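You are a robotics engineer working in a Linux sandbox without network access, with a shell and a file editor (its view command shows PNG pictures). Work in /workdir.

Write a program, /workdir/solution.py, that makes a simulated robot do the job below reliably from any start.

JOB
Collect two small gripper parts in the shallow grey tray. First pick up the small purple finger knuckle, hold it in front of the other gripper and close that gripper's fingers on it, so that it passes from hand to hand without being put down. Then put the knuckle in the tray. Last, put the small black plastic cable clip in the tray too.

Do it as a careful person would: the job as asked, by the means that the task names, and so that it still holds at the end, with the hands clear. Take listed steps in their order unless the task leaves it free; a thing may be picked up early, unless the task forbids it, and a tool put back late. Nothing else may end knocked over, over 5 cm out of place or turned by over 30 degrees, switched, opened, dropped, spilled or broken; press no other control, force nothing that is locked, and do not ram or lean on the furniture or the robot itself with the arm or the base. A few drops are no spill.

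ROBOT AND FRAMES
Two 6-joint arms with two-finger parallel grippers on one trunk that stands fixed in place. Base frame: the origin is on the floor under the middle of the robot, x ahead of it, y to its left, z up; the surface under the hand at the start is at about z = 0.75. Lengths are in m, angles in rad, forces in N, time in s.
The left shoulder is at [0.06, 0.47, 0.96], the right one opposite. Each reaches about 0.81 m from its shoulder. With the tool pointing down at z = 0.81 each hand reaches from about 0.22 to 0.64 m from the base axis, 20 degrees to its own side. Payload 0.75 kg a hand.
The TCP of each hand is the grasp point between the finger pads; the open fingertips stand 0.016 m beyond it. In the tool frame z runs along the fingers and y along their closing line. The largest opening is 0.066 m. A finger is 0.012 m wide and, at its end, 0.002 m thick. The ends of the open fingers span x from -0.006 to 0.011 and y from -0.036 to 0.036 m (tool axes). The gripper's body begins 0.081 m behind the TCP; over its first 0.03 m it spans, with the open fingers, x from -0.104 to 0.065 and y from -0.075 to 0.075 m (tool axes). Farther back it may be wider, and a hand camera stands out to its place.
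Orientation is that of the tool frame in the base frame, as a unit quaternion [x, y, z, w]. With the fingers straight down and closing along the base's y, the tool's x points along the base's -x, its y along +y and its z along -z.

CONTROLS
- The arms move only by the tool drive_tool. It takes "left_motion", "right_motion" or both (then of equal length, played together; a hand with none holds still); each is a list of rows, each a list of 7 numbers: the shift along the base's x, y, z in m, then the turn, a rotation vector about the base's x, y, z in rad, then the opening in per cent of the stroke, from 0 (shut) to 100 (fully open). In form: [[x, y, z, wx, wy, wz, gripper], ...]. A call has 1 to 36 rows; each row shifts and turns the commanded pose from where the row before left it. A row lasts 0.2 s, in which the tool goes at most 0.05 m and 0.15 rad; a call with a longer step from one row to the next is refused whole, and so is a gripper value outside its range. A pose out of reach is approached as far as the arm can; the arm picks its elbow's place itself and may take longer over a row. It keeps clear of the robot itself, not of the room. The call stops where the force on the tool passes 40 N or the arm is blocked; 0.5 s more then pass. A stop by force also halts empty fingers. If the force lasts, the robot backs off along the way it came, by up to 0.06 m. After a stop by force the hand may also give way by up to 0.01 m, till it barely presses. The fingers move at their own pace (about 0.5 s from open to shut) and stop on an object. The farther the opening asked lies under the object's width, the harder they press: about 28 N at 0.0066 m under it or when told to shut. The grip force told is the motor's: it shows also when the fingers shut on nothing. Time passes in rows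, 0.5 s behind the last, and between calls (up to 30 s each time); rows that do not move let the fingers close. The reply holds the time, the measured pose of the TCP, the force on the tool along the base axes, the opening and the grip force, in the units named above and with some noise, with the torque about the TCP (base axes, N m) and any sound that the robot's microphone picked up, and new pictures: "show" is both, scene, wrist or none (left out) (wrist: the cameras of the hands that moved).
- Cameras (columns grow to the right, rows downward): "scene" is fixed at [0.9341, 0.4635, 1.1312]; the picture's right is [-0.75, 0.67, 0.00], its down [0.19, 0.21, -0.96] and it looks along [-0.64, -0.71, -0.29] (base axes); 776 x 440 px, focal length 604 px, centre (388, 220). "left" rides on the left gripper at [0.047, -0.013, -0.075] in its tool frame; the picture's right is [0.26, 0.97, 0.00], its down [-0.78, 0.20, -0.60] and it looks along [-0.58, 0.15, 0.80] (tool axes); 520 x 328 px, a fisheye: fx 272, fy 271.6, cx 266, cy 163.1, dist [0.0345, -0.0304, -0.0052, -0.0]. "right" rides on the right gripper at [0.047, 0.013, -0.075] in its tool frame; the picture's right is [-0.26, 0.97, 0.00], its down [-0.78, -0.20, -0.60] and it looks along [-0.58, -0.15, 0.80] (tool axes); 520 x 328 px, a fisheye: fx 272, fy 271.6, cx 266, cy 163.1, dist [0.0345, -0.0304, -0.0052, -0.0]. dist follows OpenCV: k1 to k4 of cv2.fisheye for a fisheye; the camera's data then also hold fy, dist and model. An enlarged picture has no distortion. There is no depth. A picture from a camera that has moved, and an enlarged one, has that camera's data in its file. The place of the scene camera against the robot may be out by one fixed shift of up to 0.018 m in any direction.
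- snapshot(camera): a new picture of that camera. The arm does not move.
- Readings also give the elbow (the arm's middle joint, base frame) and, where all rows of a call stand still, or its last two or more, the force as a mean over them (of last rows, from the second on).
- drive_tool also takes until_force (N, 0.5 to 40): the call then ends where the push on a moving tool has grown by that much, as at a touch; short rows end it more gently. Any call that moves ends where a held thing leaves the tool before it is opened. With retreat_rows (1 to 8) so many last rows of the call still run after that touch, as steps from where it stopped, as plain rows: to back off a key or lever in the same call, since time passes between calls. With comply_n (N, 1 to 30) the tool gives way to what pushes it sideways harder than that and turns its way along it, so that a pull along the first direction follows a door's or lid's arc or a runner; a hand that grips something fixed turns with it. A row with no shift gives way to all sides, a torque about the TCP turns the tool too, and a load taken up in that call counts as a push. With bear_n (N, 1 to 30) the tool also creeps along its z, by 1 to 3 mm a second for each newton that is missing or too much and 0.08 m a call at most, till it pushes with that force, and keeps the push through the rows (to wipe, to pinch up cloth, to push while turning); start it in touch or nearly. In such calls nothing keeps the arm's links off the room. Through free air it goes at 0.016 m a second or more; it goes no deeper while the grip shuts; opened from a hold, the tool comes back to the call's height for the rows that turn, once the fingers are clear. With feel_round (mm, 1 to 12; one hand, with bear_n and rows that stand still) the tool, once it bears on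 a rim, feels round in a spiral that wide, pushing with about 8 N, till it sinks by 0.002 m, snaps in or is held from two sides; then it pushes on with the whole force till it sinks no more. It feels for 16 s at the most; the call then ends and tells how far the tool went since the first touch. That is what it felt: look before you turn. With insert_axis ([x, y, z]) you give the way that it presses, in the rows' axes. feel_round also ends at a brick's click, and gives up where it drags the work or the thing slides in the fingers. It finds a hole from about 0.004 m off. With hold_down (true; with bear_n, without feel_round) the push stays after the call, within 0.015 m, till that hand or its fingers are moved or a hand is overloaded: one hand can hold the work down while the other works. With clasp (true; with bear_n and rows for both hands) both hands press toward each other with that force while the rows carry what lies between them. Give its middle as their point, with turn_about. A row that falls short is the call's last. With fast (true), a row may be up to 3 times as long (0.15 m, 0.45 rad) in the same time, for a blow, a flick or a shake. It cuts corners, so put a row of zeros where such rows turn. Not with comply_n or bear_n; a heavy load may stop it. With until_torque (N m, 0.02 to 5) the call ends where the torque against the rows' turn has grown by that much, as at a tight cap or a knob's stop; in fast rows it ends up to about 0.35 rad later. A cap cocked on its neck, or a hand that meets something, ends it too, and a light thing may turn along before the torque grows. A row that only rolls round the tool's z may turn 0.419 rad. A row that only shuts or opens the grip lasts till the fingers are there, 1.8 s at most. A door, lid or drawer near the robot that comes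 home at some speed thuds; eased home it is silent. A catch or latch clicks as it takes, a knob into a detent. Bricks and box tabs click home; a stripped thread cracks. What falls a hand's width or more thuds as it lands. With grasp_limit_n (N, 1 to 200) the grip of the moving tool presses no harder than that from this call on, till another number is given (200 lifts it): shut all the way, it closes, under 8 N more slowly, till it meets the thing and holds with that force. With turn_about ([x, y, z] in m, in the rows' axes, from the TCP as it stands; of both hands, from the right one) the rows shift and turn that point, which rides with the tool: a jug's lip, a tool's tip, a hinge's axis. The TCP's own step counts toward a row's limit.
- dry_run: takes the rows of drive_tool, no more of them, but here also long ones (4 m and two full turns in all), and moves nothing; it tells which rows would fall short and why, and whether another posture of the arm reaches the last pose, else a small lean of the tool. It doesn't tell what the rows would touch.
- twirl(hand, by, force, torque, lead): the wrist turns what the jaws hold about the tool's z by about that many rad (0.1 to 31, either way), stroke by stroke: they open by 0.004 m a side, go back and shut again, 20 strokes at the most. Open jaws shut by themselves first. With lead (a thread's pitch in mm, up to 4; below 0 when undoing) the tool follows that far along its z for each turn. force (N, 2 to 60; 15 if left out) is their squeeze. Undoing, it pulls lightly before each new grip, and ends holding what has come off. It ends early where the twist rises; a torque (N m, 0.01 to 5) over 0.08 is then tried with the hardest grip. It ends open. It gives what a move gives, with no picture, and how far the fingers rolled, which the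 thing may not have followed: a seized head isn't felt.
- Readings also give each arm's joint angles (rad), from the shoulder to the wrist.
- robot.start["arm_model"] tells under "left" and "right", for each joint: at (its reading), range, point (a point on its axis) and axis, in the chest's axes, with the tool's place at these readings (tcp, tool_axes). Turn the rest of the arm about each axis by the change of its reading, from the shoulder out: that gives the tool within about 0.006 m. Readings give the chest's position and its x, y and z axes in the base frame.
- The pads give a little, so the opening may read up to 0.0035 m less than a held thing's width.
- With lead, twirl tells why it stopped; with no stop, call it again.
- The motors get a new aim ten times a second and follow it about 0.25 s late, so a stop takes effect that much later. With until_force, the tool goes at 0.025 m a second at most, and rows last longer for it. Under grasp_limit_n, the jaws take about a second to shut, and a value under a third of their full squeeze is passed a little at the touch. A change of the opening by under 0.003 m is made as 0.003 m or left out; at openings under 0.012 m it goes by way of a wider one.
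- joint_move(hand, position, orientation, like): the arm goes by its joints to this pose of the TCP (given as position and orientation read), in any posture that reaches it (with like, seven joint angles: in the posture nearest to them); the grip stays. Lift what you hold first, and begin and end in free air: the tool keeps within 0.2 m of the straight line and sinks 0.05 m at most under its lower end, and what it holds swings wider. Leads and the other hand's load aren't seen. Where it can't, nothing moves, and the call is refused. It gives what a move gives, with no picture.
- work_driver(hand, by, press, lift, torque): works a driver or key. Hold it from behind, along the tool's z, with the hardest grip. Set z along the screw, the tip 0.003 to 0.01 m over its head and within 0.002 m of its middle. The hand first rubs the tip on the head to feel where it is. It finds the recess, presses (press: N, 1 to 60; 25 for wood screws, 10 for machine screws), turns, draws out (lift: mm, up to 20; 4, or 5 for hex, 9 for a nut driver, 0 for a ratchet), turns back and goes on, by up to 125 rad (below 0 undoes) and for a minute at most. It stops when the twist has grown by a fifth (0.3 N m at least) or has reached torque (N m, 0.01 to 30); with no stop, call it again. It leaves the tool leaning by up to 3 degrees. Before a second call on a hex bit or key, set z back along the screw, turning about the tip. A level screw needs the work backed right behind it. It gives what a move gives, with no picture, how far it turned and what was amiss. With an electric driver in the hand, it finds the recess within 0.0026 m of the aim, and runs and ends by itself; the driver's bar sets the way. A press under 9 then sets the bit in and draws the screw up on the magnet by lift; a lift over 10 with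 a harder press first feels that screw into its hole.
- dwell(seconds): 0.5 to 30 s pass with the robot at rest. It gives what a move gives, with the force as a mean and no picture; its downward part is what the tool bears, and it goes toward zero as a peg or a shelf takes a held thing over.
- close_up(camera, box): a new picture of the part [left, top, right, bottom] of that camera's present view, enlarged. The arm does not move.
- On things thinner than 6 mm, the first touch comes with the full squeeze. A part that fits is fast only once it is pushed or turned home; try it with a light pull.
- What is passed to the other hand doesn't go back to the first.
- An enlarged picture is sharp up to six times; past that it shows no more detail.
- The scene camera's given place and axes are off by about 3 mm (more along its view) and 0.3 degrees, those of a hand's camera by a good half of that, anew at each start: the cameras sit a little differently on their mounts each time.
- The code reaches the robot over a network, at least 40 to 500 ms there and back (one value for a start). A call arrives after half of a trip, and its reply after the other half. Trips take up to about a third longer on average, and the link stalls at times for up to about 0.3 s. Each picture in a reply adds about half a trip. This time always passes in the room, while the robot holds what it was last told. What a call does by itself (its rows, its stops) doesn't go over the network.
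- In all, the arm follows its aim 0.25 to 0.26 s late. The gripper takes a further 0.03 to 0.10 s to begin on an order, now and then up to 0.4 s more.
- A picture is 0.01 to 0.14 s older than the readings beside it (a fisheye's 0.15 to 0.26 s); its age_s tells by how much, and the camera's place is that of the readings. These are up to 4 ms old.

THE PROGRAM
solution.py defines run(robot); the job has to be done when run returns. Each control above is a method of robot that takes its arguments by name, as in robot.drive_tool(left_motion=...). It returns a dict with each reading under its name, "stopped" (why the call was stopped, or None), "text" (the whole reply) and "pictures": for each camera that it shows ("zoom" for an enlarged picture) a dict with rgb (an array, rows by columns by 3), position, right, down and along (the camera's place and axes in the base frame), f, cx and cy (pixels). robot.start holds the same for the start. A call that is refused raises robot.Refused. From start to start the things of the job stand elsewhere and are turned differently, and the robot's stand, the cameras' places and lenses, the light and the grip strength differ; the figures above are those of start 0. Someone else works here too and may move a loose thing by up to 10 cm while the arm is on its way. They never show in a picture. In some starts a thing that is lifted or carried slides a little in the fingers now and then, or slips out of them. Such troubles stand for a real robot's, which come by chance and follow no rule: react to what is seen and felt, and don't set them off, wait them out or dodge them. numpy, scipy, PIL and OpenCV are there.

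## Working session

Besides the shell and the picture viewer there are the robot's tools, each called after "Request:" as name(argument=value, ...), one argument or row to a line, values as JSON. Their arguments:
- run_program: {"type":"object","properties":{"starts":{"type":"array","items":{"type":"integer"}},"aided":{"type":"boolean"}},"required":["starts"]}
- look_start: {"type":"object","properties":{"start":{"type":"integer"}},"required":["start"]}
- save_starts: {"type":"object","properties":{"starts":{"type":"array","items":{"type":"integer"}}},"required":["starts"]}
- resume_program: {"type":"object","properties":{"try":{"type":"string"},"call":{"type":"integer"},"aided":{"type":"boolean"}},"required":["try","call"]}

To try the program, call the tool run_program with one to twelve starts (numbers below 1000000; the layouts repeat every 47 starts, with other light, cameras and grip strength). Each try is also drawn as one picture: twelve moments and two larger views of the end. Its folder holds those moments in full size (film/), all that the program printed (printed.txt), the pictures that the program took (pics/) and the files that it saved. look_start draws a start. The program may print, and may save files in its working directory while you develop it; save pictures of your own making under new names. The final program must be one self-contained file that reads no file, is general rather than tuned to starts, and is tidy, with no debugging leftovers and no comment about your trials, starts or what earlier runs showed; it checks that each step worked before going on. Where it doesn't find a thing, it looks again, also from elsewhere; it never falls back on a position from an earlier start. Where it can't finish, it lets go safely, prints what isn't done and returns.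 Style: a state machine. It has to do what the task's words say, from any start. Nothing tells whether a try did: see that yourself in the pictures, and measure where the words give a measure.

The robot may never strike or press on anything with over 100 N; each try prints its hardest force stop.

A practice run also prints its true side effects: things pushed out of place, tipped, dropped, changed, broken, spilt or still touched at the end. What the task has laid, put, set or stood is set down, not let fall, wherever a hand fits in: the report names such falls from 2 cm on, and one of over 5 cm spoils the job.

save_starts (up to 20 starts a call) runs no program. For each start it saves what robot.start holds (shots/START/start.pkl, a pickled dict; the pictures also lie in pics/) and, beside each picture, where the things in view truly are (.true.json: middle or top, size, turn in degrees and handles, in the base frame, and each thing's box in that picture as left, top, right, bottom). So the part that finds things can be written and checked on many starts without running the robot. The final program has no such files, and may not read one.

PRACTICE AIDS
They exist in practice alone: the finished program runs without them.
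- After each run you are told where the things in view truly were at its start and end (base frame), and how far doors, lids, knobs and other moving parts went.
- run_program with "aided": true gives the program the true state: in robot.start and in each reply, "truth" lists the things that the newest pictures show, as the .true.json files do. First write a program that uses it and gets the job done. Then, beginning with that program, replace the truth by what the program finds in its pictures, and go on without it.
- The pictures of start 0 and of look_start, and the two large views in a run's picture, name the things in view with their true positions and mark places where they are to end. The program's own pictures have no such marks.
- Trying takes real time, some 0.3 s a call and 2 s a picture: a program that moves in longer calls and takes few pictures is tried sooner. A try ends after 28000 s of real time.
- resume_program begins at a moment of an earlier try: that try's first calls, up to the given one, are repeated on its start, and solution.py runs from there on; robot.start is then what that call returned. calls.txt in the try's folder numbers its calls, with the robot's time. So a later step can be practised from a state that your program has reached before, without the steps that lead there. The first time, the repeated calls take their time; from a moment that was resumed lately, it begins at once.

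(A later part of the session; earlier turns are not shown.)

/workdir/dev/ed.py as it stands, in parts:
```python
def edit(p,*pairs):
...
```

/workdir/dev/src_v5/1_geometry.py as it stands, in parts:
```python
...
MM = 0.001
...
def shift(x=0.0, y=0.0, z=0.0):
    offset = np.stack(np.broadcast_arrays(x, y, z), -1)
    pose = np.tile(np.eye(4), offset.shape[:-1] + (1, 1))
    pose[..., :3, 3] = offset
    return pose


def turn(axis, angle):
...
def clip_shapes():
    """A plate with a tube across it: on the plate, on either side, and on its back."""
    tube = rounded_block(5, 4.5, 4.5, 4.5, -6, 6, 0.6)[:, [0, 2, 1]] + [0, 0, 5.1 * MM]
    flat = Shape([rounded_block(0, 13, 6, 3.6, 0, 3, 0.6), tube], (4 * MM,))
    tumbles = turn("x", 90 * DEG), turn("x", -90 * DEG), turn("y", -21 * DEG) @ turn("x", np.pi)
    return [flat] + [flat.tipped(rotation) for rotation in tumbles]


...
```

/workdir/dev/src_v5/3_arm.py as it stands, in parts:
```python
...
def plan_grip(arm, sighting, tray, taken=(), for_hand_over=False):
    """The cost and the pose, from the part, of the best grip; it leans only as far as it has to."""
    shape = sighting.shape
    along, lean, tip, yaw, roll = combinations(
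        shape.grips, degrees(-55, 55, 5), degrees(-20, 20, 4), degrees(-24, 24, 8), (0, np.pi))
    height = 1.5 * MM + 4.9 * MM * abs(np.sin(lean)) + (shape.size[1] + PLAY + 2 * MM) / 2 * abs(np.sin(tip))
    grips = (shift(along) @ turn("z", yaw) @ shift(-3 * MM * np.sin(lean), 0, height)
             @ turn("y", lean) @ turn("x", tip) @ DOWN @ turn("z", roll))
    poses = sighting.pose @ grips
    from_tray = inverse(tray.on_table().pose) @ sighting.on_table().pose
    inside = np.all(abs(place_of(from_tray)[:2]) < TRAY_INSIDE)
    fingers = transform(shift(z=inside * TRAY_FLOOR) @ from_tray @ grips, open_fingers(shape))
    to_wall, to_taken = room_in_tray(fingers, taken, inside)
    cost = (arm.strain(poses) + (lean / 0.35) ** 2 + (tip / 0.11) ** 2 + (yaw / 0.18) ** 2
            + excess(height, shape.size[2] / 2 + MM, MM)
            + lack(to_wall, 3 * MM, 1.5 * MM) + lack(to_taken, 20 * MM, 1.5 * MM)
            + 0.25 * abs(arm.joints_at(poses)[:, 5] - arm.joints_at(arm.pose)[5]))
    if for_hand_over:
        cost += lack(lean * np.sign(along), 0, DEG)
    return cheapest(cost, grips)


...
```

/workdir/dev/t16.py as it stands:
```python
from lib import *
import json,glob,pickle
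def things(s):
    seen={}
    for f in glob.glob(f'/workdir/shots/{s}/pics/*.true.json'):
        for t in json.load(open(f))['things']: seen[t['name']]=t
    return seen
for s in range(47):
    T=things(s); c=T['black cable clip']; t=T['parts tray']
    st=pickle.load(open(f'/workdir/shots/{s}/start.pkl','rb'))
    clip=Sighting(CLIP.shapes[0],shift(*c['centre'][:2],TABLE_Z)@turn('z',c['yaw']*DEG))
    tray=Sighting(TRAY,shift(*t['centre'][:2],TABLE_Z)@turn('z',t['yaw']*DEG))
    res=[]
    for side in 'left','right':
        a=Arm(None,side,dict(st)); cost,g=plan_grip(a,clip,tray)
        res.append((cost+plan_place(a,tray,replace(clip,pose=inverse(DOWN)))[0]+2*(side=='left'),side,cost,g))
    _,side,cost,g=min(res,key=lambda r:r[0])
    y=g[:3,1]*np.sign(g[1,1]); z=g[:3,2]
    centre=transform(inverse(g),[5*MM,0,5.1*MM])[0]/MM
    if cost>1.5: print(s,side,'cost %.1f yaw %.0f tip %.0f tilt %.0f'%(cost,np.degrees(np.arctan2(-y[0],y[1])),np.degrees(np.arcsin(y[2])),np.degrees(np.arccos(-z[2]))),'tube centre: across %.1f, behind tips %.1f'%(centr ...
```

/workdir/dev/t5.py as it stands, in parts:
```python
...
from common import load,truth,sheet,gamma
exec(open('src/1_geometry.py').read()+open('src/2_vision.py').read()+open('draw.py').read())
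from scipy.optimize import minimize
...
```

```bash
cd /workdir/dev; python - <<'E'
from ed import edit
edit('src/3_arm.py',
("""    grips = (shift(along) @ turn("z", yaw) @ shift(-3 * MM * np.sin(lean), 0, height)
""","""    ahead = max(3 * MM, 15 * MM - shape.size[2]) * np.sin(lean)  # Leaning fingers reach past a low part.
    grips = (shift(along) @ turn("z", yaw) @ shift(-ahead, 0, height)
"""))
edit('src/1_geometry.py',("tube], (4 * MM,))","tube], (5 * MM,))"))
E
python t16.py; python build.py
```

```text
10 right cost 3.9 yaw 0 tip -8 tilt 8 tube centre: across 0.0, behind tips 1.6
43 right cost 3.8 yaw -10 tip -3 tilt 30 tube centre: across -2.3, behind tips 1.5
1424 lines
```

Request:
run_program(
  starts=[34682,184,4743,47043],
)

```text
start 34682: the program ran to its end; ended at 152 s after 92 calls; force stops 0; side effects: none; picture: runs/025_start34682/film.png
truly, at the start (base frame, m): small purple finger knuckle middle [0.47, -0.024, 0.756], turned 44.0 degrees; parts tray middle [0.636, -0.183, 0.76], turned -161.0 degrees; black cable clip middle [0.475, 0.029, 0.755], turned 100.0 degrees; large stepper motor shaft middle [0.346, -0.183, 0.809], turned to 0.0 degrees (shut 0.0, open 360.0); large stepper motor middle [0.345, -0.179, 0.775], turned 110.0 degrees; brown prototype board middle [0.4, -0.112, 0.752], turned 59.0 degrees; yellow motor strap middle [0.398, -0.188, 0.752], turned 63.0 degrees; boom signal wire middle [0.585, -0.383, 0.98]; boom servo wire middle [0.597, -0.388, 0.966]; boom forearm middle [0.567, -0.458, 1.056], turned to 0.0 degrees (shut 0.0, open 25.0); boom video cable middle [0.631, -0.394, 0.98]; camera head middle [0.693, -0.314, 1.034], turned to 0.0 degrees (shut 0.0, open 40.0); camera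 head lead middle [0.676, -0.362, 1.01]; lens focus ring middle [0.722, -0.277, 1.041], turned to 0.0 degrees (shut 0.0, open 120.0); boom upper link middle [0.562, -0.489, 0.987], turned to -0.0 degrees (shut 0.0, open 20.0); boom turntable middle [0.607, -0.399, 0.852], turned to -0.0 degrees (shut 0.0, open 20.0)
truly, at the end (base frame, m): small purple finger knuckle middle [0.657, -0.178, 0.76], turned 13.0 degrees; parts tray middle [0.636, -0.183, 0.76], turned -161.0 degrees; black cable clip middle [0.605, -0.197, 0.759], turned 30.0 degrees; large stepper motor shaft middle [0.346, -0.183, 0.809], turned to 0.0 degrees (shut 0.0, open 360.0); large stepper motor middle [0.345, -0.179, 0.775], turned 110.0 degrees; boom signal wire middle [0.585, -0.383, 0.98]; yellow motor strap middle [0.398, -0.188, 0.752], turned 63.0 degrees; boom forearm middle [0.567, -0.458, 1.056], turned to 0.0 degrees (shut 0.0, open 25.0); boom servo wire middle [0.597, -0.388, 0.966]; boom upper link middle [0.562, -0.489, 0.987], turned to -0.0 degrees (shut 0.0, open 20.0); boom video cable middle [0.631, -0.394, 0.98]; brown prototype board middle [0.4, -0.112, 0.752], turned 59.0 degrees; boom turntable middle [0.607, -0.399, 0.852], turned to -0.0 degrees (shut 0.0, open 20.0); camera head lead middle [0.676, -0.362, 1.01]; press lever middle [0.666, 0.48, 1.031], turned to -0.0 degrees (shut 0.0, open 125.0); camera head middle [0.693, -0.314, 1.034], turned to 0.0 degrees (shut 0.0, open 40.0)
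truly, parts that move: large stepper motor shaft turns from 0 (shut) to 360 (open) degrees: 0 at the start, 0 to 0 on the way, 0 at the end; boom forearm turns from 0 (shut) to 25 (open) degrees: 0 at the start, 0 to 0 on the way, 0 at the end; camera head turns from 0 (shut) to 40 (open) degrees: 0 at the start, 0 to 0 on the way, 0 at the end; lens focus ring turns from 0 (shut) to 120 (open) degrees: 0 at the start, 0 to 0 on the way, 0 at the end; boom upper link turns from 0 (shut) to 20 (open) degrees: -0 at the start, -0 to -0 on the way, -0 at the end; boom turntable turns from 0 (shut) to 20 (open) degrees: -0 at the start, -0 to -0 on the way, -0 at the end; press lever turns from 0 (shut) to 125 (open) degrees: -0 at the start, -0 to -0 on the way, -0 at the end; gear motor shaft turns from 0 (shut) to 360 (open) degrees: 0 at the start, 0 to 0 on the way, 0 at the end
Done: the knuckle has passed from hand to hand, and it and the clip lie in the tray.

start 184: the program ran to its end; ended at 133 s after 84 calls; force stops 0; side effects: none; picture: runs/025_start184/film.png
truly, at the start (base frame, m): small purple finger knuckle middle [0.47, -0.024, 0.756], turned 44.0 degrees; parts tray middle [0.636, -0.183, 0.76], turned -161.0 degrees; black cable clip middle [0.475, 0.029, 0.755], turned 100.0 degrees; large stepper motor shaft middle [0.346, -0.183, 0.809], turned to 0.0 degrees (shut 0.0, open 360.0); large stepper motor middle [0.345, -0.179, 0.775], turned 110.0 degrees; boom signal wire middle [0.585, -0.383, 0.98]; yellow motor strap middle [0.398, -0.188, 0.752], turned 63.0 degrees; brown prototype board middle [0.4, -0.112, 0.752], turned 59.0 degrees; boom servo wire middle [0.597, -0.388, 0.966]; boom forearm middle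 [0.567, -0.458, 1.056], turned to 0.0 degrees (shut 0.0, open 25.0); boom video cable middle [0.631, -0.394, 0.98]; camera head middle [0.693, -0.314, 1.034], turned to 0.0 degrees (shut 0.0, open 40.0); boom upper link middle [0.562, -0.489, 0.987], turned to -0.0 degrees (shut 0.0, open 20.0); camera head lead middle [0.676, -0.362, 1.01]; lens focus ring middle [0.722, -0.277, 1.041], turned to 0.0 degrees (shut 0.0, open 120.0); boom turntable middle [0.607, -0.399, 0.852], turned to -0.0 degrees (shut 0.0, open 20.0)
truly, at the end (base frame, m): small purple finger knuckle middle [0.66, -0.176, 0.76], turned 26.0 degrees; parts tray middle [0.636, -0.183, 0.76], turned -161.0 degrees; black cable clip middle [0.605, -0.195, 0.759], turned 33.0 degrees; large stepper motor shaft middle [0.346, -0.183, 0.809], turned to 0.0 degrees (shut 0.0, open 360.0); large stepper motor middle [0.345, -0.179, 0.775], turned 110.0 degrees; boom signal wire middle [0.585, -0.383, 0.98]; boom forearm middle [0.567, -0.458, 1.056], turned to 0.0 degrees (shut 0.0, open 25.0); yellow motor strap middle [0.398, -0.188, 0.752], turned 63.0 degrees; boom servo wire middle [0.597, -0.388, 0.966]; boom upper link middle [0.562, -0.489, 0.987], turned to -0.0 degrees (shut 0.0, open 20.0); boom video cable middle [0.631, -0.394, 0.98]; brown prototype board middle [0.4, -0.112, 0.752], turned 59.0 degrees; boom turntable middle [0.607, -0.399, 0.852], turned to -0.0 degrees (shut 0.0, open 20.0); camera head lead middle [0.676, -0.362, 1.01]; camera head middle [0.693, -0.314, 1.034], turned to 0.0 degrees (shut 0.0, open 40.0); grey motor cable middle [0.619, -0.496, 0.816]
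truly, parts that move: large stepper motor shaft turns from 0 (shut) to 360 (open) degrees: 0 at the start, 0 to 0 on the way, 0 at the end; boom forearm turns from 0 (shut) to 25 (open) degrees: 0 at the start, 0 to 0 on the way, 0 at the end; camera head turns from 0 (shut) to 40 (open) degrees: 0 at the start, 0 to 0 on the way, 0 at the end; boom upper link turns from 0 (shut) to 20 (open) degrees: -0 at the start, -0 to -0 on the way, -0 at the end; lens focus ring turns from 0 (shut) to 120 (open) degrees: 0 at the start, 0 to 0 on the way, 0 at the end; boom turntable turns from 0 (shut) to 20 (open) degrees: -0 at the start, -0 to -0 on the way, -0 at the end; gear motor shaft turns from 0 (shut) to 360 (open) degrees: 0 at the start, 0 to 0 on the way, 0 at the end
Done: the knuckle has passed from hand to hand, and it and the clip lie in the tray.

start 4743: the program ran to its end; ended at 266 s after 133 calls; force stops 0; side effects: none; picture: runs/025_start4743/film.png
truly, at the start (base frame, m): small purple finger knuckle middle [0.47, -0.024, 0.756], turned 44.0 degrees; parts tray middle [0.636, -0.183, 0.76], turned -161.0 degrees; black cable clip middle [0.475, 0.029, 0.755], turned 100.0 degrees; large stepper motor shaft middle [0.346, -0.183, 0.809], turned to 0.0 degrees (shut 0.0, open 360.0); boom signal wire middle [0.585, -0.383, 0.98]; boom servo wire middle [0.597, -0.388, 0.966]; boom forearm middle [0.567, -0.458, 1.056], turned to 0.0 degrees (shut 0.0, open 25.0); large stepper motor middle [0.345, -0.179, 0.775], turned 110.0 degrees; boom video cable middle [0.631, -0.394, 0.98]; yellow motor strap middle [0.398, -0.188, 0.752], turned 63.0 degrees; boom upper link middle [0.562, -0.489, 0.987], turned to -0.0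 degrees (shut 0.0, open 20.0); brown prototype board middle [0.4, -0.112, 0.752], turned 59.0 degrees; camera head middle [0.693, -0.314, 1.034], turned to 0.0 degrees (shut 0.0, open 40.0); camera head lead middle [0.676, -0.362, 1.01]; boom turntable middle [0.607, -0.399, 0.852], turned to -0.0 degrees (shut 0.0, open 20.0); lens focus ring middle [0.722, -0.277, 1.041], turned to 0.0 degrees (shut 0.0, open 120.0)
truly, at the end (base frame, m): small purple finger knuckle middle [0.658, -0.178, 0.76], turned 26.0 degrees; parts tray middle [0.638, -0.182, 0.76], turned -161.0 degrees; black cable clip middle [0.516, 0.112, 0.755], turned 68.0 degrees; large stepper motor shaft middle [0.346, -0.183, 0.809], turned to 0.0 degrees (shut 0.0, open 360.0); large stepper motor middle [0.345, -0.179, 0.775], turned 110.0 degrees; boom signal wire middle [0.585, -0.383, 0.98]; boom forearm middle [0.567, -0.458, 1.056], turned to 0.0 degrees (shut 0.0, open 25.0); yellow motor strap middle [0.398, -0.188, 0.752], turned 63.0 degrees; boom servo wire middle [0.597, -0.388, 0.966]; boom upper link middle [0.562, -0.489, 0.987], turned to -0.0 degrees (shut 0.0, open 20.0); boom video cable middle [0.631, -0.394, 0.98]; brown prototype board middle [0.4, -0.112, 0.752], turned 59.0 degrees; boom turntable middle [0.607, -0.399, 0.852], turned to -0.0 degrees (shut 0.0, open 20.0); camera head lead middle [0.676, -0.362, 1.01]; short grey cable middle [0.605, -0.461, 0.812]; camera head middle [0.693, -0.314, 1.034], turned to 0.0 degrees (shut 0.0, open 40.0)
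truly, parts that move: large stepper motor shaft turns from 0 (shut) to 360 (open) degrees: 0 at the start, 0 to 0 on the way, 0 at the end; boom forearm turns from 0 (shut) to 25 (open) degrees: 0 at the start, 0 to 0 on the way, 0 at the end; boom upper link turns from 0 (shut) to 20 (open) degrees: -0 at the start, -0 to -0 on the way, -0 at the end; camera head turns from 0 (shut) to 40 (open) degrees: 0 at the start, 0 to 0 on the way, 0 at the end; boom turntable turns from 0 (shut) to 20 (open) degrees: -0 at the start, -0 to -0 on the way, -0 at the end; lens focus ring turns from 0 (shut) to 120 (open) degrees: 0 at the start, 0 to 0 on the way, 0 at the end; press lever turns from 0 (shut) to 125 (open) degrees: -0 at the start, -0 to -0 on the way, -0 at the end
pick_clip: the cable clip is no longer where it was
pick_clip: the right hand cannot get at the cable clip
pick_clip: the right hand cannot get at the cable clip
pick_clip: the right hand cannot get at the cable clip
pick_clip: the right hand cannot get at the cable clip
pick_clip: the right hand cannot get at the cable clip
pick_clip: the right hand cannot get at the cable clip
Not done: putting the cable clip in the tray

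start 47043: the program ran to its end; ended at 153 s after 85 calls; force stops 0; side effects: none; picture: runs/025_start47043/film.png
truly, at the start (base frame, m): small purple finger knuckle middle [0.47, -0.024, 0.756], turned 44.0 degrees; parts tray middle [0.636, -0.183, 0.76], turned -161.0 degrees; black cable clip middle [0.475, 0.029, 0.755], turned 100.0 degrees; boom signal wire middle [0.585, -0.383, 0.98]; boom servo wire middle [0.597, -0.388, 0.966]; boom forearm middle [0.567, -0.458, 1.056], turned to 0.0 degrees (shut 0.0, open 25.0); boom video cable middle [0.631, -0.394, 0.98]; boom upper link middle [0.562, -0.489, 0.987], turned to -0.0 degrees (shut 0.0, open 20.0); camera head lead middle [0.676, -0.362, 1.01]; camera head middle [0.693, -0.314, 1.034], turned to 0.0 degrees (shut 0.0, open 40.0); boom turntable middle [0.607, -0.399, 0.852], turned to -0.0 degrees (shut 0.0, open 20.0); large stepper motor shaft middle [0.346, -0.183, 0.809], turned to 0.0 degrees (shut 0.0, open 360.0); lens focus ring middle [0.722, -0.277, 1.041], turned to 0.0 degrees (shut 0.0, open 120.0); large stepper motor middle [0.345, -0.179, 0.775], turned 110.0 degrees; yellow motor strap middle [0.398, -0.188, 0.752], turned 63.0 degrees; brown prototype board middle [0.4, -0.112, 0.752], turned 59.0 degrees
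truly, at the end (base frame, m): small purple finger knuckle middle [0.649, -0.179, 0.76], turned 26.0 degrees; parts tray middle [0.636, -0.183, 0.76], turned -161.0 degrees; black cable clip middle [0.604, -0.196, 0.759], turned 23.0 degrees; large stepper motor shaft middle [0.346, -0.183, 0.809], turned to 0.0 degrees (shut 0.0, open 360.0); large stepper motor middle [0.345, -0.179, 0.775], turned 110.0 degrees; boom signal wire middle [0.585, -0.383, 0.98]; yellow motor strap middle [0.398, -0.188, 0.752], turned 63.0 degrees; boom forearm middle [0.567, -0.458, 1.056], turned to 0.0 degrees (shut 0.0, open 25.0); boom servo wire middle [0.597, -0.388, 0.966]; boom upper link middle [0.562, -0.489, 0.987], turned to -0.0 degrees (shut 0.0, open 20.0); boom video cable middle [0.631, -0.394, 0.98]; brown prototype board middle [0.4, -0.112, 0.752], turned 59.0 degrees; boom turntable middle [0.607, -0.399, 0.852], turned to -0.0 degrees (shut 0.0, open 20.0); camera head lead middle [0.676, -0.362, 1.01]; camera head middle [0.693, -0.314, 1.034], turned to 0.0 degrees (shut 0.0, open 40.0); grey motor cable middle [0.619, -0.496, 0.816]
truly, parts that move: boom forearm turns from 0 (shut) to 25 (open) degrees: 0 at the start, 0 to 0 on the way, 0 at the end; boom upper link turns from 0 (shut) to 20 (open) degrees: -0 at the start, -0 to -0 on the way, -0 at the end; camera head turns from 0 (shut) to 40 (open) degrees: 0 at the start, 0 to 0 on the way, 0 at the end; boom turntable turns from 0 (shut) to 20 (open) degrees: -0 at the start, -0 to -0 on the way, -0 at the end; large stepper motor shaft turns from 0 (shut) to 360 (open) degrees: 0 at the start, 0 to 0 on the way, 0 at the end; lens focus ring turns from 0 (shut) to 120 (open) degrees: 0 at the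 start, 0 to 0 on the way, 0 at the end; gear motor shaft turns from 0 (shut) to 360 (open) degrees: 0 at the start, 0 to 0 on the way, 0 at the end
Done: the knuckle has passed from hand to hand, and it and the clip lie in the tray.
```

```bash
cd /workdir/runs; for d in 025_*; do echo $d; awk '/STATE pick_clip/{f=1} /STATE check/{f=0} f' $d/log.txt | grep -E "held|grip 0|!!" | cut -c1-110; done; cp ../dev/final_36of36.py ../solution.py
```

```text
025_start184
104.1   right grip 0 -> 11.5
104.1    held [ 8.1 -0.9 -3.3] x [-85.7  16.8  48.8] None
112.2    held [ 7.5 -0.5 -1.5] x [-87.7  11.3  46.8] 0.002590545695160634
025_start34682
123.5   right grip 0 -> 11.2
123.5    held [ 7.3 -0.9 -2.6] x [-85.6  17.   48.8] None
130.2    held [ 5.4 -0.  -0.2] x [-87.7   7.6  47.5] 0.004162424880353815
025_start47043
122.8   right grip 0 -> 11.5
122.8    held [ 7.1 -0.9 -4.3] x [-85.8  16.5  48.6] None
129.8    held [ 6.3 -0.2 -3.3] x [-87.8  -2.2  47.7] 0.003608152262622943
025_start4743
129.2 !! take the cable clip is no longer where it was
129.2 !! pick_clip the cable clip is no longer where it was
145.5 !! pick_clip the right hand cannot get at the cable clip
163.3 !! pick_clip the right hand cannot get at the cable clip
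196.3 !! pick_clip the right hand cannot get at the cable clip
220.2 !! pick_clip the right hand cannot get at the cable clip
235.8 !! pick_clip the right hand cannot get at the cable clip
255.3 !! pick_clip the right hand cannot get at the cable clip
```

```bash
cd /workdir; ls; ls dev dev/src runs | head -120; wc -l dev/src/*; cat dev/src/4_job.py
```

```text
dev
pics
runs
shots
solution.py
start0
view
dev:
base0.py
base1.py
blobs.pkl
blobs2.pkl
build.py
common.py
draw.py
ed.py
final_36of36.py
fing.py
lib.py
rows.npy
shape.py
show.py
src
src_v1
src_v2
src_v3
src_v4
src_v5
strip.py
summ.py
t1.py
t10.py
t11.py
t12.py
t13.py
t14.py
t15.py
t16.py
t17.py
t18.py
t19.py
t2.py
t20.py
t21.py
t22.py
t23.py
t3.py
t4.py
t5.py
t6.py
t7.py
t8.py
t9.py
tail.py
tray_shape.py
vis0.py

dev/src:
1_geometry.py
2_vision.py
3_arm.py
4_job.py

runs:
004_start1
005_start1
005_start2
006_start31
006_start6
007_start0
008_start11
008_start12
008_start13
008_start22
008_start3
008_start9
009_start11
009_start51
009_start65
009_start66
009_start73
009_start77
009_start89
009_start90
010_start58
010_start61
010_start62
010_start63
010_start64
010_start67
010_start68
011_start100
011_start101
011_start102
011_start104
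011_start117
011_start118
011_start119
011_start121
011_start122
011_start95
011_start96
011_start99
012_start29
012_start32
012_start33
012_start35
012_start36
012_start37
013_start38
013_start39
013_start40
013_start41
013_start44
013_start45
014_start31
014_start34
014_start46
015_start170
015_start172
015_start173
015_start174
015_start175
015_start176
015_start177
015_start178
015_start179
  194 dev/src/1_geometry.py
  373 dev/src/2_vision.py
  306 dev/src/3_arm.py
  408 dev/src/4_job.py
 1281 total


# ------------------------------------------------------------------------------------------- eyes


class Eyes:
    """The scene camera and the two hand cameras."""

    def __init__(self, robot, arms):
        self.robot, self.arms = robot, arms
        self.first = robot.start["pictures"]
        self.gains = {camera: colour_gain(picture) for camera, picture in self.first.items()}
        self.mounts = {side: inverse(arm.tool) @ Lens(self.first[side]).pose for side, arm in arms.items()}

    def lens(self, camera):
        pose = self.arms[camera].tool @ self.mounts[camera] if camera in self.arms else None
        return Lens(self.first[camera], pose)

    def view(self, camera, picture):
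        view = View(picture, self.gains[camera])
        if camera in self.arms:
            arm = self.arms[camera]
            fingers = view.silhouette(finger_pieces(arm.width, 0.04), arm.pose)
            view.hidden = grow(fingers, 0.8 * MM / view.pixel_size(place_of(arm.pose)))
        return view

    def look(self, camera):
        return self.view(camera, self.robot.snapshot(camera=camera)["pictures"][camera])

    def zoom(self, camera, point, radius):
        """An enlarged picture of what lies within the radius round the point."""
        lens = self.lens(camera)
        half = np.clip(radius / lens.pixel_size(point), 30, lens.size[1] / 2)
        centre = np.clip(lens.pixels(point)[0], half, lens.size - half)
        box = [int(edge) for edge in (*(centre - half), *(centre + half))]
        return self.view(camera, self.robot.close_up(camera=camera, box=box)["pictures"]["zoom"])

    def calibrate(self, arm):
        """Measure where the wide open fingertips stand from the hand's camera."""
        if not arm.calibrated and arm.width > FULL_GAP - MM:
            fingers = find_fingers(self.zoom(arm.side, place_of(arm.pose), 0.048), arm.pose, FULL_GAP)
            if fingers:
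                arm.tips = shift(*place_of(inverse(arm.tool) @ fingers.pose))
                arm.calibrated = True

    def find(self, camera, part):
        """The part, if this camera shows it, or None."""
        for point in part.candidates(self.look(camera))[:4]:
            if sighting := part.recognise(self.zoom(camera, point, 0.03), point):
                return sighting
        return None

    def follow(self, arm, part, expected, slack, radius=0.027):
        return part.follow(self.zoom(arm.side, expected.middle, radius), expected, slack)


# -------------------------------------------------------------------------------------------- job


class State(Enum):
    SURVEY = "survey"
    PICK_KNUCKLE = "pick_knuckle"
    HAND_OVER = "hand_over"
    PLACE_KNUCKLE = "place_knuckle"
    PICK_CLIP = "pick_clip"
    PLACE_CLIP = "place_clip"
    CHECK = "check"
    RECOVER = "recover"
    GIVE_UP = "give_up"
    DONE = "done"


class Job:
    """Each state is the method of its name, and returns the state that follows."""

    TRIES = 7  # Setbacks that one state may have.
    LOOKOUTS = [(0.39, 0.08), (0.56, 0.02), (0.32, -0.06), (0.55, -0.12), (0.36, 0.24), (0.54, 0.18)]

    def __init__(self, robot):
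        self.robot = robot
        readings = dict(robot.start)
        self.arms = {side: Arm(robot, side, readings) for side in ("left", "right")}
        self.eyes = Eyes(robot, self.arms)
        self.giver, self.receiver = self.arms["left"], self.arms["right"]
        self.carrier = self.receiver  # The arm that last took a part toward the tray.
        self.tray = None
        self.passed = False
        self.released = set()  # The names of the parts that were last let go on the tray's floor.
        self.stored = {}  # For each part seen in the tray, by name: where, from the tray.
        self.state = State.SURVEY
        self.setbacks = Counter()

    def run(self):
        while self.state is not State.DONE:
            try:
                self.state = getattr(self, self.state.value)()
            except (Setback, self.robot.Refused) as trouble:
                print(f"{self.state.value}: {trouble}")
                self.setbacks[self.state] += 1
                self.state = State.RECOVER if self.failures < self.TRIES else State.GIVE_UP

    @property
    def failures(self):
        return self.setbacks[self.state]

    def vary(self, *ways):
        """One of the ways to do a thing: the first, and the next after each setback of this state."""
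        return ways[self.failures % len(ways)]

    # The states

    def survey(self):
        for arm in self.arms.values():
            if arm.swung_out:
                arm.park()
            self.eyes.calibrate(arm)
        self.locate_tray()
        return State.PICK_KNUCKLE

    def pick_knuckle(self):
        if self.passed:
            if self.may_stay(KNUCKLE):
                return State.PICK_CLIP
            self.pick(self.receiver, KNUCKLE, self.locate(KNUCKLE))
            return State.PLACE_KNUCKLE
        knuckle = self.locate(KNUCKLE)
        self.giver = min(self.arms.values(), key=lambda arm: (
            plan_grip(arm, knuckle, self.tray, for_hand_over=True)[0]
            + self.placing_cost(self.other(arm), knuckle)))
        self.receiver = self.other(self.giver)
        self.pick(self.giver, KNUCKLE, knuckle, True)
        return State.HAND_OVER

    def hand_over(self):
        giver, receiver = self.giver, self.receiver
        grip = self.present()
        knuckle = replace(giver.held, pose=giver.pose @ giver.held.pose)
        receiver.gap = FULL_GAP
        receiver.travel(knuckle.pose @ grip @ LOOK_BACK)
        self.eyes.calibrate(receiver)
        knuckle = (self.eyes.follow(receiver, KNUCKLE, knuckle, HELD, 0.045)
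                   or self.eyes.follow(receiver, KNUCKLE, knuckle, HELD, 0.08))
        if not knuckle:
            raise Setback(f"the {receiver.side} hand does not see the knuckle")
        self.take(receiver, KNUCKLE, knuckle, grip, HELD)

        giver.held = None
        giver.grip(knuckle.shape.size[1] + PLAY)
        if receiver.shut_on_nothing:
            raise Setback("the knuckle has not stayed in the other hand")
        self.passed = True
        giver.back_off(0.06)
        giver.gap = FULL_GAP
        giver.park()
        return State.PLACE_KNUCKLE

    def place_knuckle(self):
        self.place(self.receiver, KNUCKLE)
        return State.PICK_CLIP

    def pick_clip(self):
        if self.may_stay(CLIP):
            return State.CHECK
        clip = self.locate(CLIP)
        arm = min(self.arms.values(), key=lambda arm: (
            plan_grip(arm, clip, self.tray)[0] + self.placing_cost(arm, clip) + 2 * (arm is not self.carrier)))
        self.pick(arm, CLIP, clip)
        return State.PLACE_CLIP

    def place_clip(self):
        self.place(self.carrier, CLIP)
        return State.CHECK

    def check(self):
        for part in KNUCKLE, CLIP:
            if not self.lies_in_tray(part):
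                raise Setback(f"the {part.name} is not seen in the tray")
        for arm in self.arms.values():
            arm.park()
        print("Done: the knuckle has passed from hand to hand, and it and the clip lie in the tray.")
        return State.DONE

    def recover(self):
        """Draw empty and blocked hands back, and go on from what is held and what lies in the tray."""
        for arm in self.arms.values():
            if arm.shut_on_nothing:
                arm.held = None
        for arm in self.empty_first():
            if not arm.held and arm.gap < FULL_GAP:
                arm.grip(max(arm.gap, 0.028))
                arm.back_off(0.05)
                arm.grip(FULL_GAP)
            if arm.blocked or self.other(arm).held:
                arm.park()
        if self.tray is None:
            return State.SURVEY
        if KNUCKLE.name in self.stored:
            return State.PLACE_CLIP if self.carrier.held else State.PICK_CLIP
        if self.receiver.held:
            self.passed = True
            return State.PLACE_KNUCKLE
        return State.HAND_OVER if self.giver.held else State.PICK_KNUCKLE

    def give_up(self):
        """Set down what is held, draw the hands back and tell what is left."""
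        for arm in self.empty_first():
            for _ in range(3):
                try:
                    if arm.held:
                        self.put_back(arm)
                    arm.gap = FULL_GAP
                    arm.park()
                    break
                except (Setback, self.robot.Refused) as trouble:
                    print(f"give_up: {trouble}")
        undone = [] if self.passed else ["passing the knuckle from hand to hand"]
        missing = [part for part in (KNUCKLE, CLIP) if part.name not in self.stored]
        undone += [f"putting the {part.name} in the tray" for part in missing]
        print("Not done:", "; ".join(undone or ["the last check, with the hands clear"]))
        return State.DONE

    # Looking for things

    def other(self, arm):
        return self.arms["right" if arm.side == "left" else "left"]

    def empty_first(self):
        return sorted(self.arms.values(), key=lambda arm: arm.held is not None)

    def search(self, name, spot):
        """Try each camera where it is, then the hands' cameras from over the bench."""
        scene = self.vary(["scene"], ["scene"], [])
        for camera in *scene, self.carrier.side, self.other(self.carrier).side:
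            if sighting := spot(camera):
                return sighting
        for arm in self.carrier, self.other(self.carrier):
            if self.other(arm).held:
                continue
            self.other(arm).park()
            for x, y in self.LOOKOUTS:
                arm.travel(arm.overlooking(np.array([x, y * arm.outward, TABLE_Z]), 0.14))
                for camera in arm.side, *scene:
                    if sighting := spot(camera):
                        return sighting
        raise Setback(f"the {name} is nowhere to be seen")

    def locate(self, part):
        return self.search(part.name, lambda camera: self.eyes.find(camera, part)).on_table()

    def locate_tray(self):
        self.tray = self.search("tray", lambda camera: recognise_tray(self.eyes.look(camera), self.tray)).on_table()

    def near_tray(self, sighting):
        return np.all(abs(transform(inverse(self.tray.pose), sighting.middle)[0, :2]) < TRAY_INSIDE + 0.04)

    def go_over_tray(self, arm):
        self.other(arm).park()
        pose = arm.overlooking(self.tray.middle, self.vary(0.14, 0.17, 0.11))
        if not arm.is_near(pose, 0.015, 0.2):
            arm.travel(pose)

    def lies_in_tray(self, part):
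        """Whether one picture shows the tray with the part in it."""
        self.stored.pop(part.name, None)
        self.go_over_tray(self.carrier)
        for camera in self.carrier.side, "scene":
            view = self.eyes.look(camera)
            tray = recognise_tray(view, self.tray)
            if not tray:
                continue
            self.tray = tray.on_table()
            if (spot := part.spot_in(view, tray)) is not None:
                self.stored[part.name] = spot
                return True
        return False

    def may_stay(self, part):
        """Whether the part lies in the tray, set down there or fallen where it cannot be taken."""
        return (part.name in self.released or self.failures > 1) and self.lies_in_tray(part)

    # Handling things

    def placing_cost(self, arm, sighting):
        held = replace(sighting, pose=inverse(DOWN))
        return plan_place(arm, self.tray, held)[0]

    def pick(self, arm, part, sighting, for_hand_over=False):
        self.other(arm).park()
        arm.gap = FULL_GAP
        for looks in range(4):
            cost, grip = plan_grip(arm, sighting, self.tray, self.stored.values(), for_hand_over)
            lookout = sighting.pose @ grip @ LOOK_BACK
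            if looks and cost > TOO_HARD:
                raise Setback(f"the {arm.side} hand cannot get at the {part.name}")
            if looks and arm.is_near(lookout, 0.04, 0.5):
                break
            arm.travel(lookout)
            self.eyes.calibrate(arm)
            sighting = (part.recognise(self.eyes.zoom(arm.side, sighting.middle, 0.045), sighting.middle)
                        or self.eyes.find(arm.side, part))
            if not sighting:
                raise Setback(f"the {part.name} is not where it was seen")
            if self.near_tray(sighting):
                self.tray = (recognise_tray(self.eyes.look(arm.side), self.tray) or self.tray).on_table()
        else:
            raise Setback(f"the {part.name} does not keep its place")
        self.take(arm, part, sighting, grip, LYING)
        self.carrier = arm
        self.released.discard(part.name)
        arm.lift(0.04)

    def take(self, arm, part, sighting, grip, slack):
        """Bring the fingers round the part, looking on the way, and close them on it."""
        width = sighting.shape.size[1]
        arm.gap = width + PLAY
        goal = sighting.pose @ grip
        for back in 0.03, 0.0, 0.0, 0.0:
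            arm.move(goal @ shift(z=-back), 2.5 * MM if back else 1.5 * MM, 0.015 if back else 0.008)
            seen = self.eyes.follow(arm, part, sighting, slack)
            if not seen and not back:
                break
            if not seen or length(seen.middle - sighting.middle) > 0.015:
                raise Setback(f"the {part.name} is no longer where it was")
            sighting = seen
            goal = sighting.pose @ grip if back else make_pose(place_of(sighting.pose @ grip), axes_of(goal))
            if np.all(abs(place_of(inverse(arm.pose) @ goal)) < np.array([2, 2, 1.5]) * MM):
                break
        arm.grip(width + 3 * MM)
        arm.grip(0.0)
        if not width - 4.5 * MM < arm.width < width + 2.5 * MM:
            raise Setback(f"the fingers closed to {arm.width / MM:.1f} mm, which is not the {part.name}'s width")
        in_hand = inverse(arm.pose) @ sighting.pose
        arm.held = replace(sighting, pose=shift(y=-transform(in_hand, place_of(grip))[0, 1]) @ in_hand)

    def check_hold(self, arm, part):
        """See how the part sits in the fingers; tells how far it has slid."""
        expected = replace(arm.held, pose=arm.pose @ arm.held.pose)
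        seen = self.eyes.follow(arm, part, expected, HELD * [0.3, 0.3, 0.3, 1, 1, 1], 0.032)
        if not seen or seen.match < 0.65:
            return 0.0
        before = arm.held_points()
        arm.held = replace(seen, pose=inverse(arm.pose) @ seen.pose)
        return length(arm.held_points() - before).max()

    def present(self):
        """Hold the knuckle out for the other hand; gives that hand's grip."""
        self.check_hold(self.giver, KNUCKLE)
        for _ in range(3):
            cost, pose, grip = plan_hand_over(self.giver, self.receiver, self.vary(0, 30 * DEG, -30 * DEG))
            if cost > TOO_HARD or self.failures == 3:
                self.put_back(self.giver)
                raise Setback("the knuckle sits badly for the other hand, and is taken anew")
            self.giver.travel(pose)
            if self.check_hold(self.giver, KNUCKLE) < 2.5 * MM:
                break
        return grip

    def follow_tray(self, arm, expected):
        """The tray as the hand's camera shows it; if it is not as expected, it is looked for anew."""
        tray = recognise_tray(self.eyes.look(arm.side), expected)
        if not tray or length(tray.middle - expected.middle) > 0.035:
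            self.locate_tray()
            raise Setback("the tray is not where it was seen")
        self.tray = tray.on_table()
        return tray

    def place(self, arm, part):
        """Bring the part down into the tray, looking on the way, let go and see that it lies there."""
        self.carrier = arm
        self.go_over_tray(arm)
        self.check_hold(arm, part)
        tray = self.follow_tray(arm, self.tray)
        cost, pose = plan_place(arm, tray, arm.held, self.stored.values())
        if cost > TOO_HARD:
            raise Setback(f"the tray is out of the {arm.side} arm's reach")
        goal = tray.pose @ pose
        for _ in range(3):
            arm.move(arm.above(goal, self.vary(0.04, 0.06, 0.08)), 4 * MM)
            tray = self.follow_tray(arm, tray)
            before, goal = goal, make_pose(place_of(tray.pose @ pose), axes_of(goal))
            if length((place_of(goal) - place_of(before))[:2]) < 6 * MM:
                break
        self.set_down(arm, goal)
        self.released.add(part.name)
        if not self.lies_in_tray(part):
            raise Setback(f"the {part.name} is not seen in the tray")

    def set_down(self, arm, pose):
        arm.move(pose, 5 * MM, 0.008)
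        width, arm.held = arm.width, None
        arm.grip(width + PLAY)
        arm.lift(0.04)
        arm.grip(FULL_GAP)

    def put_back(self, arm):
        """Set what the hand holds down on a bare spot of the bench."""
        self.other(arm).park()
        view = self.eyes.look("scene")
        spots = grid(np.arange(0.34, 0.5, 0.02), np.arange(-0.3, 0.31, 0.02), TABLE_Z)
        cluttered = ~view.sample(~grow(~view.wood(), 25), view.pixels(spots))
        poses = lowest_on(TABLE_Z + MM, arm.leaning(spots, 15 * DEG), np.vstack([arm.held_points(), np.zeros(3)]))
        pose = cheapest(arm.strain(poses) + 30 * cluttered + length(spots - place_of(arm.pose)) / 0.1, poses)[1]
        arm.travel(arm.above(pose, 0.04))
        self.set_down(arm, pose)


def run(robot):
    Job(robot).run()
```

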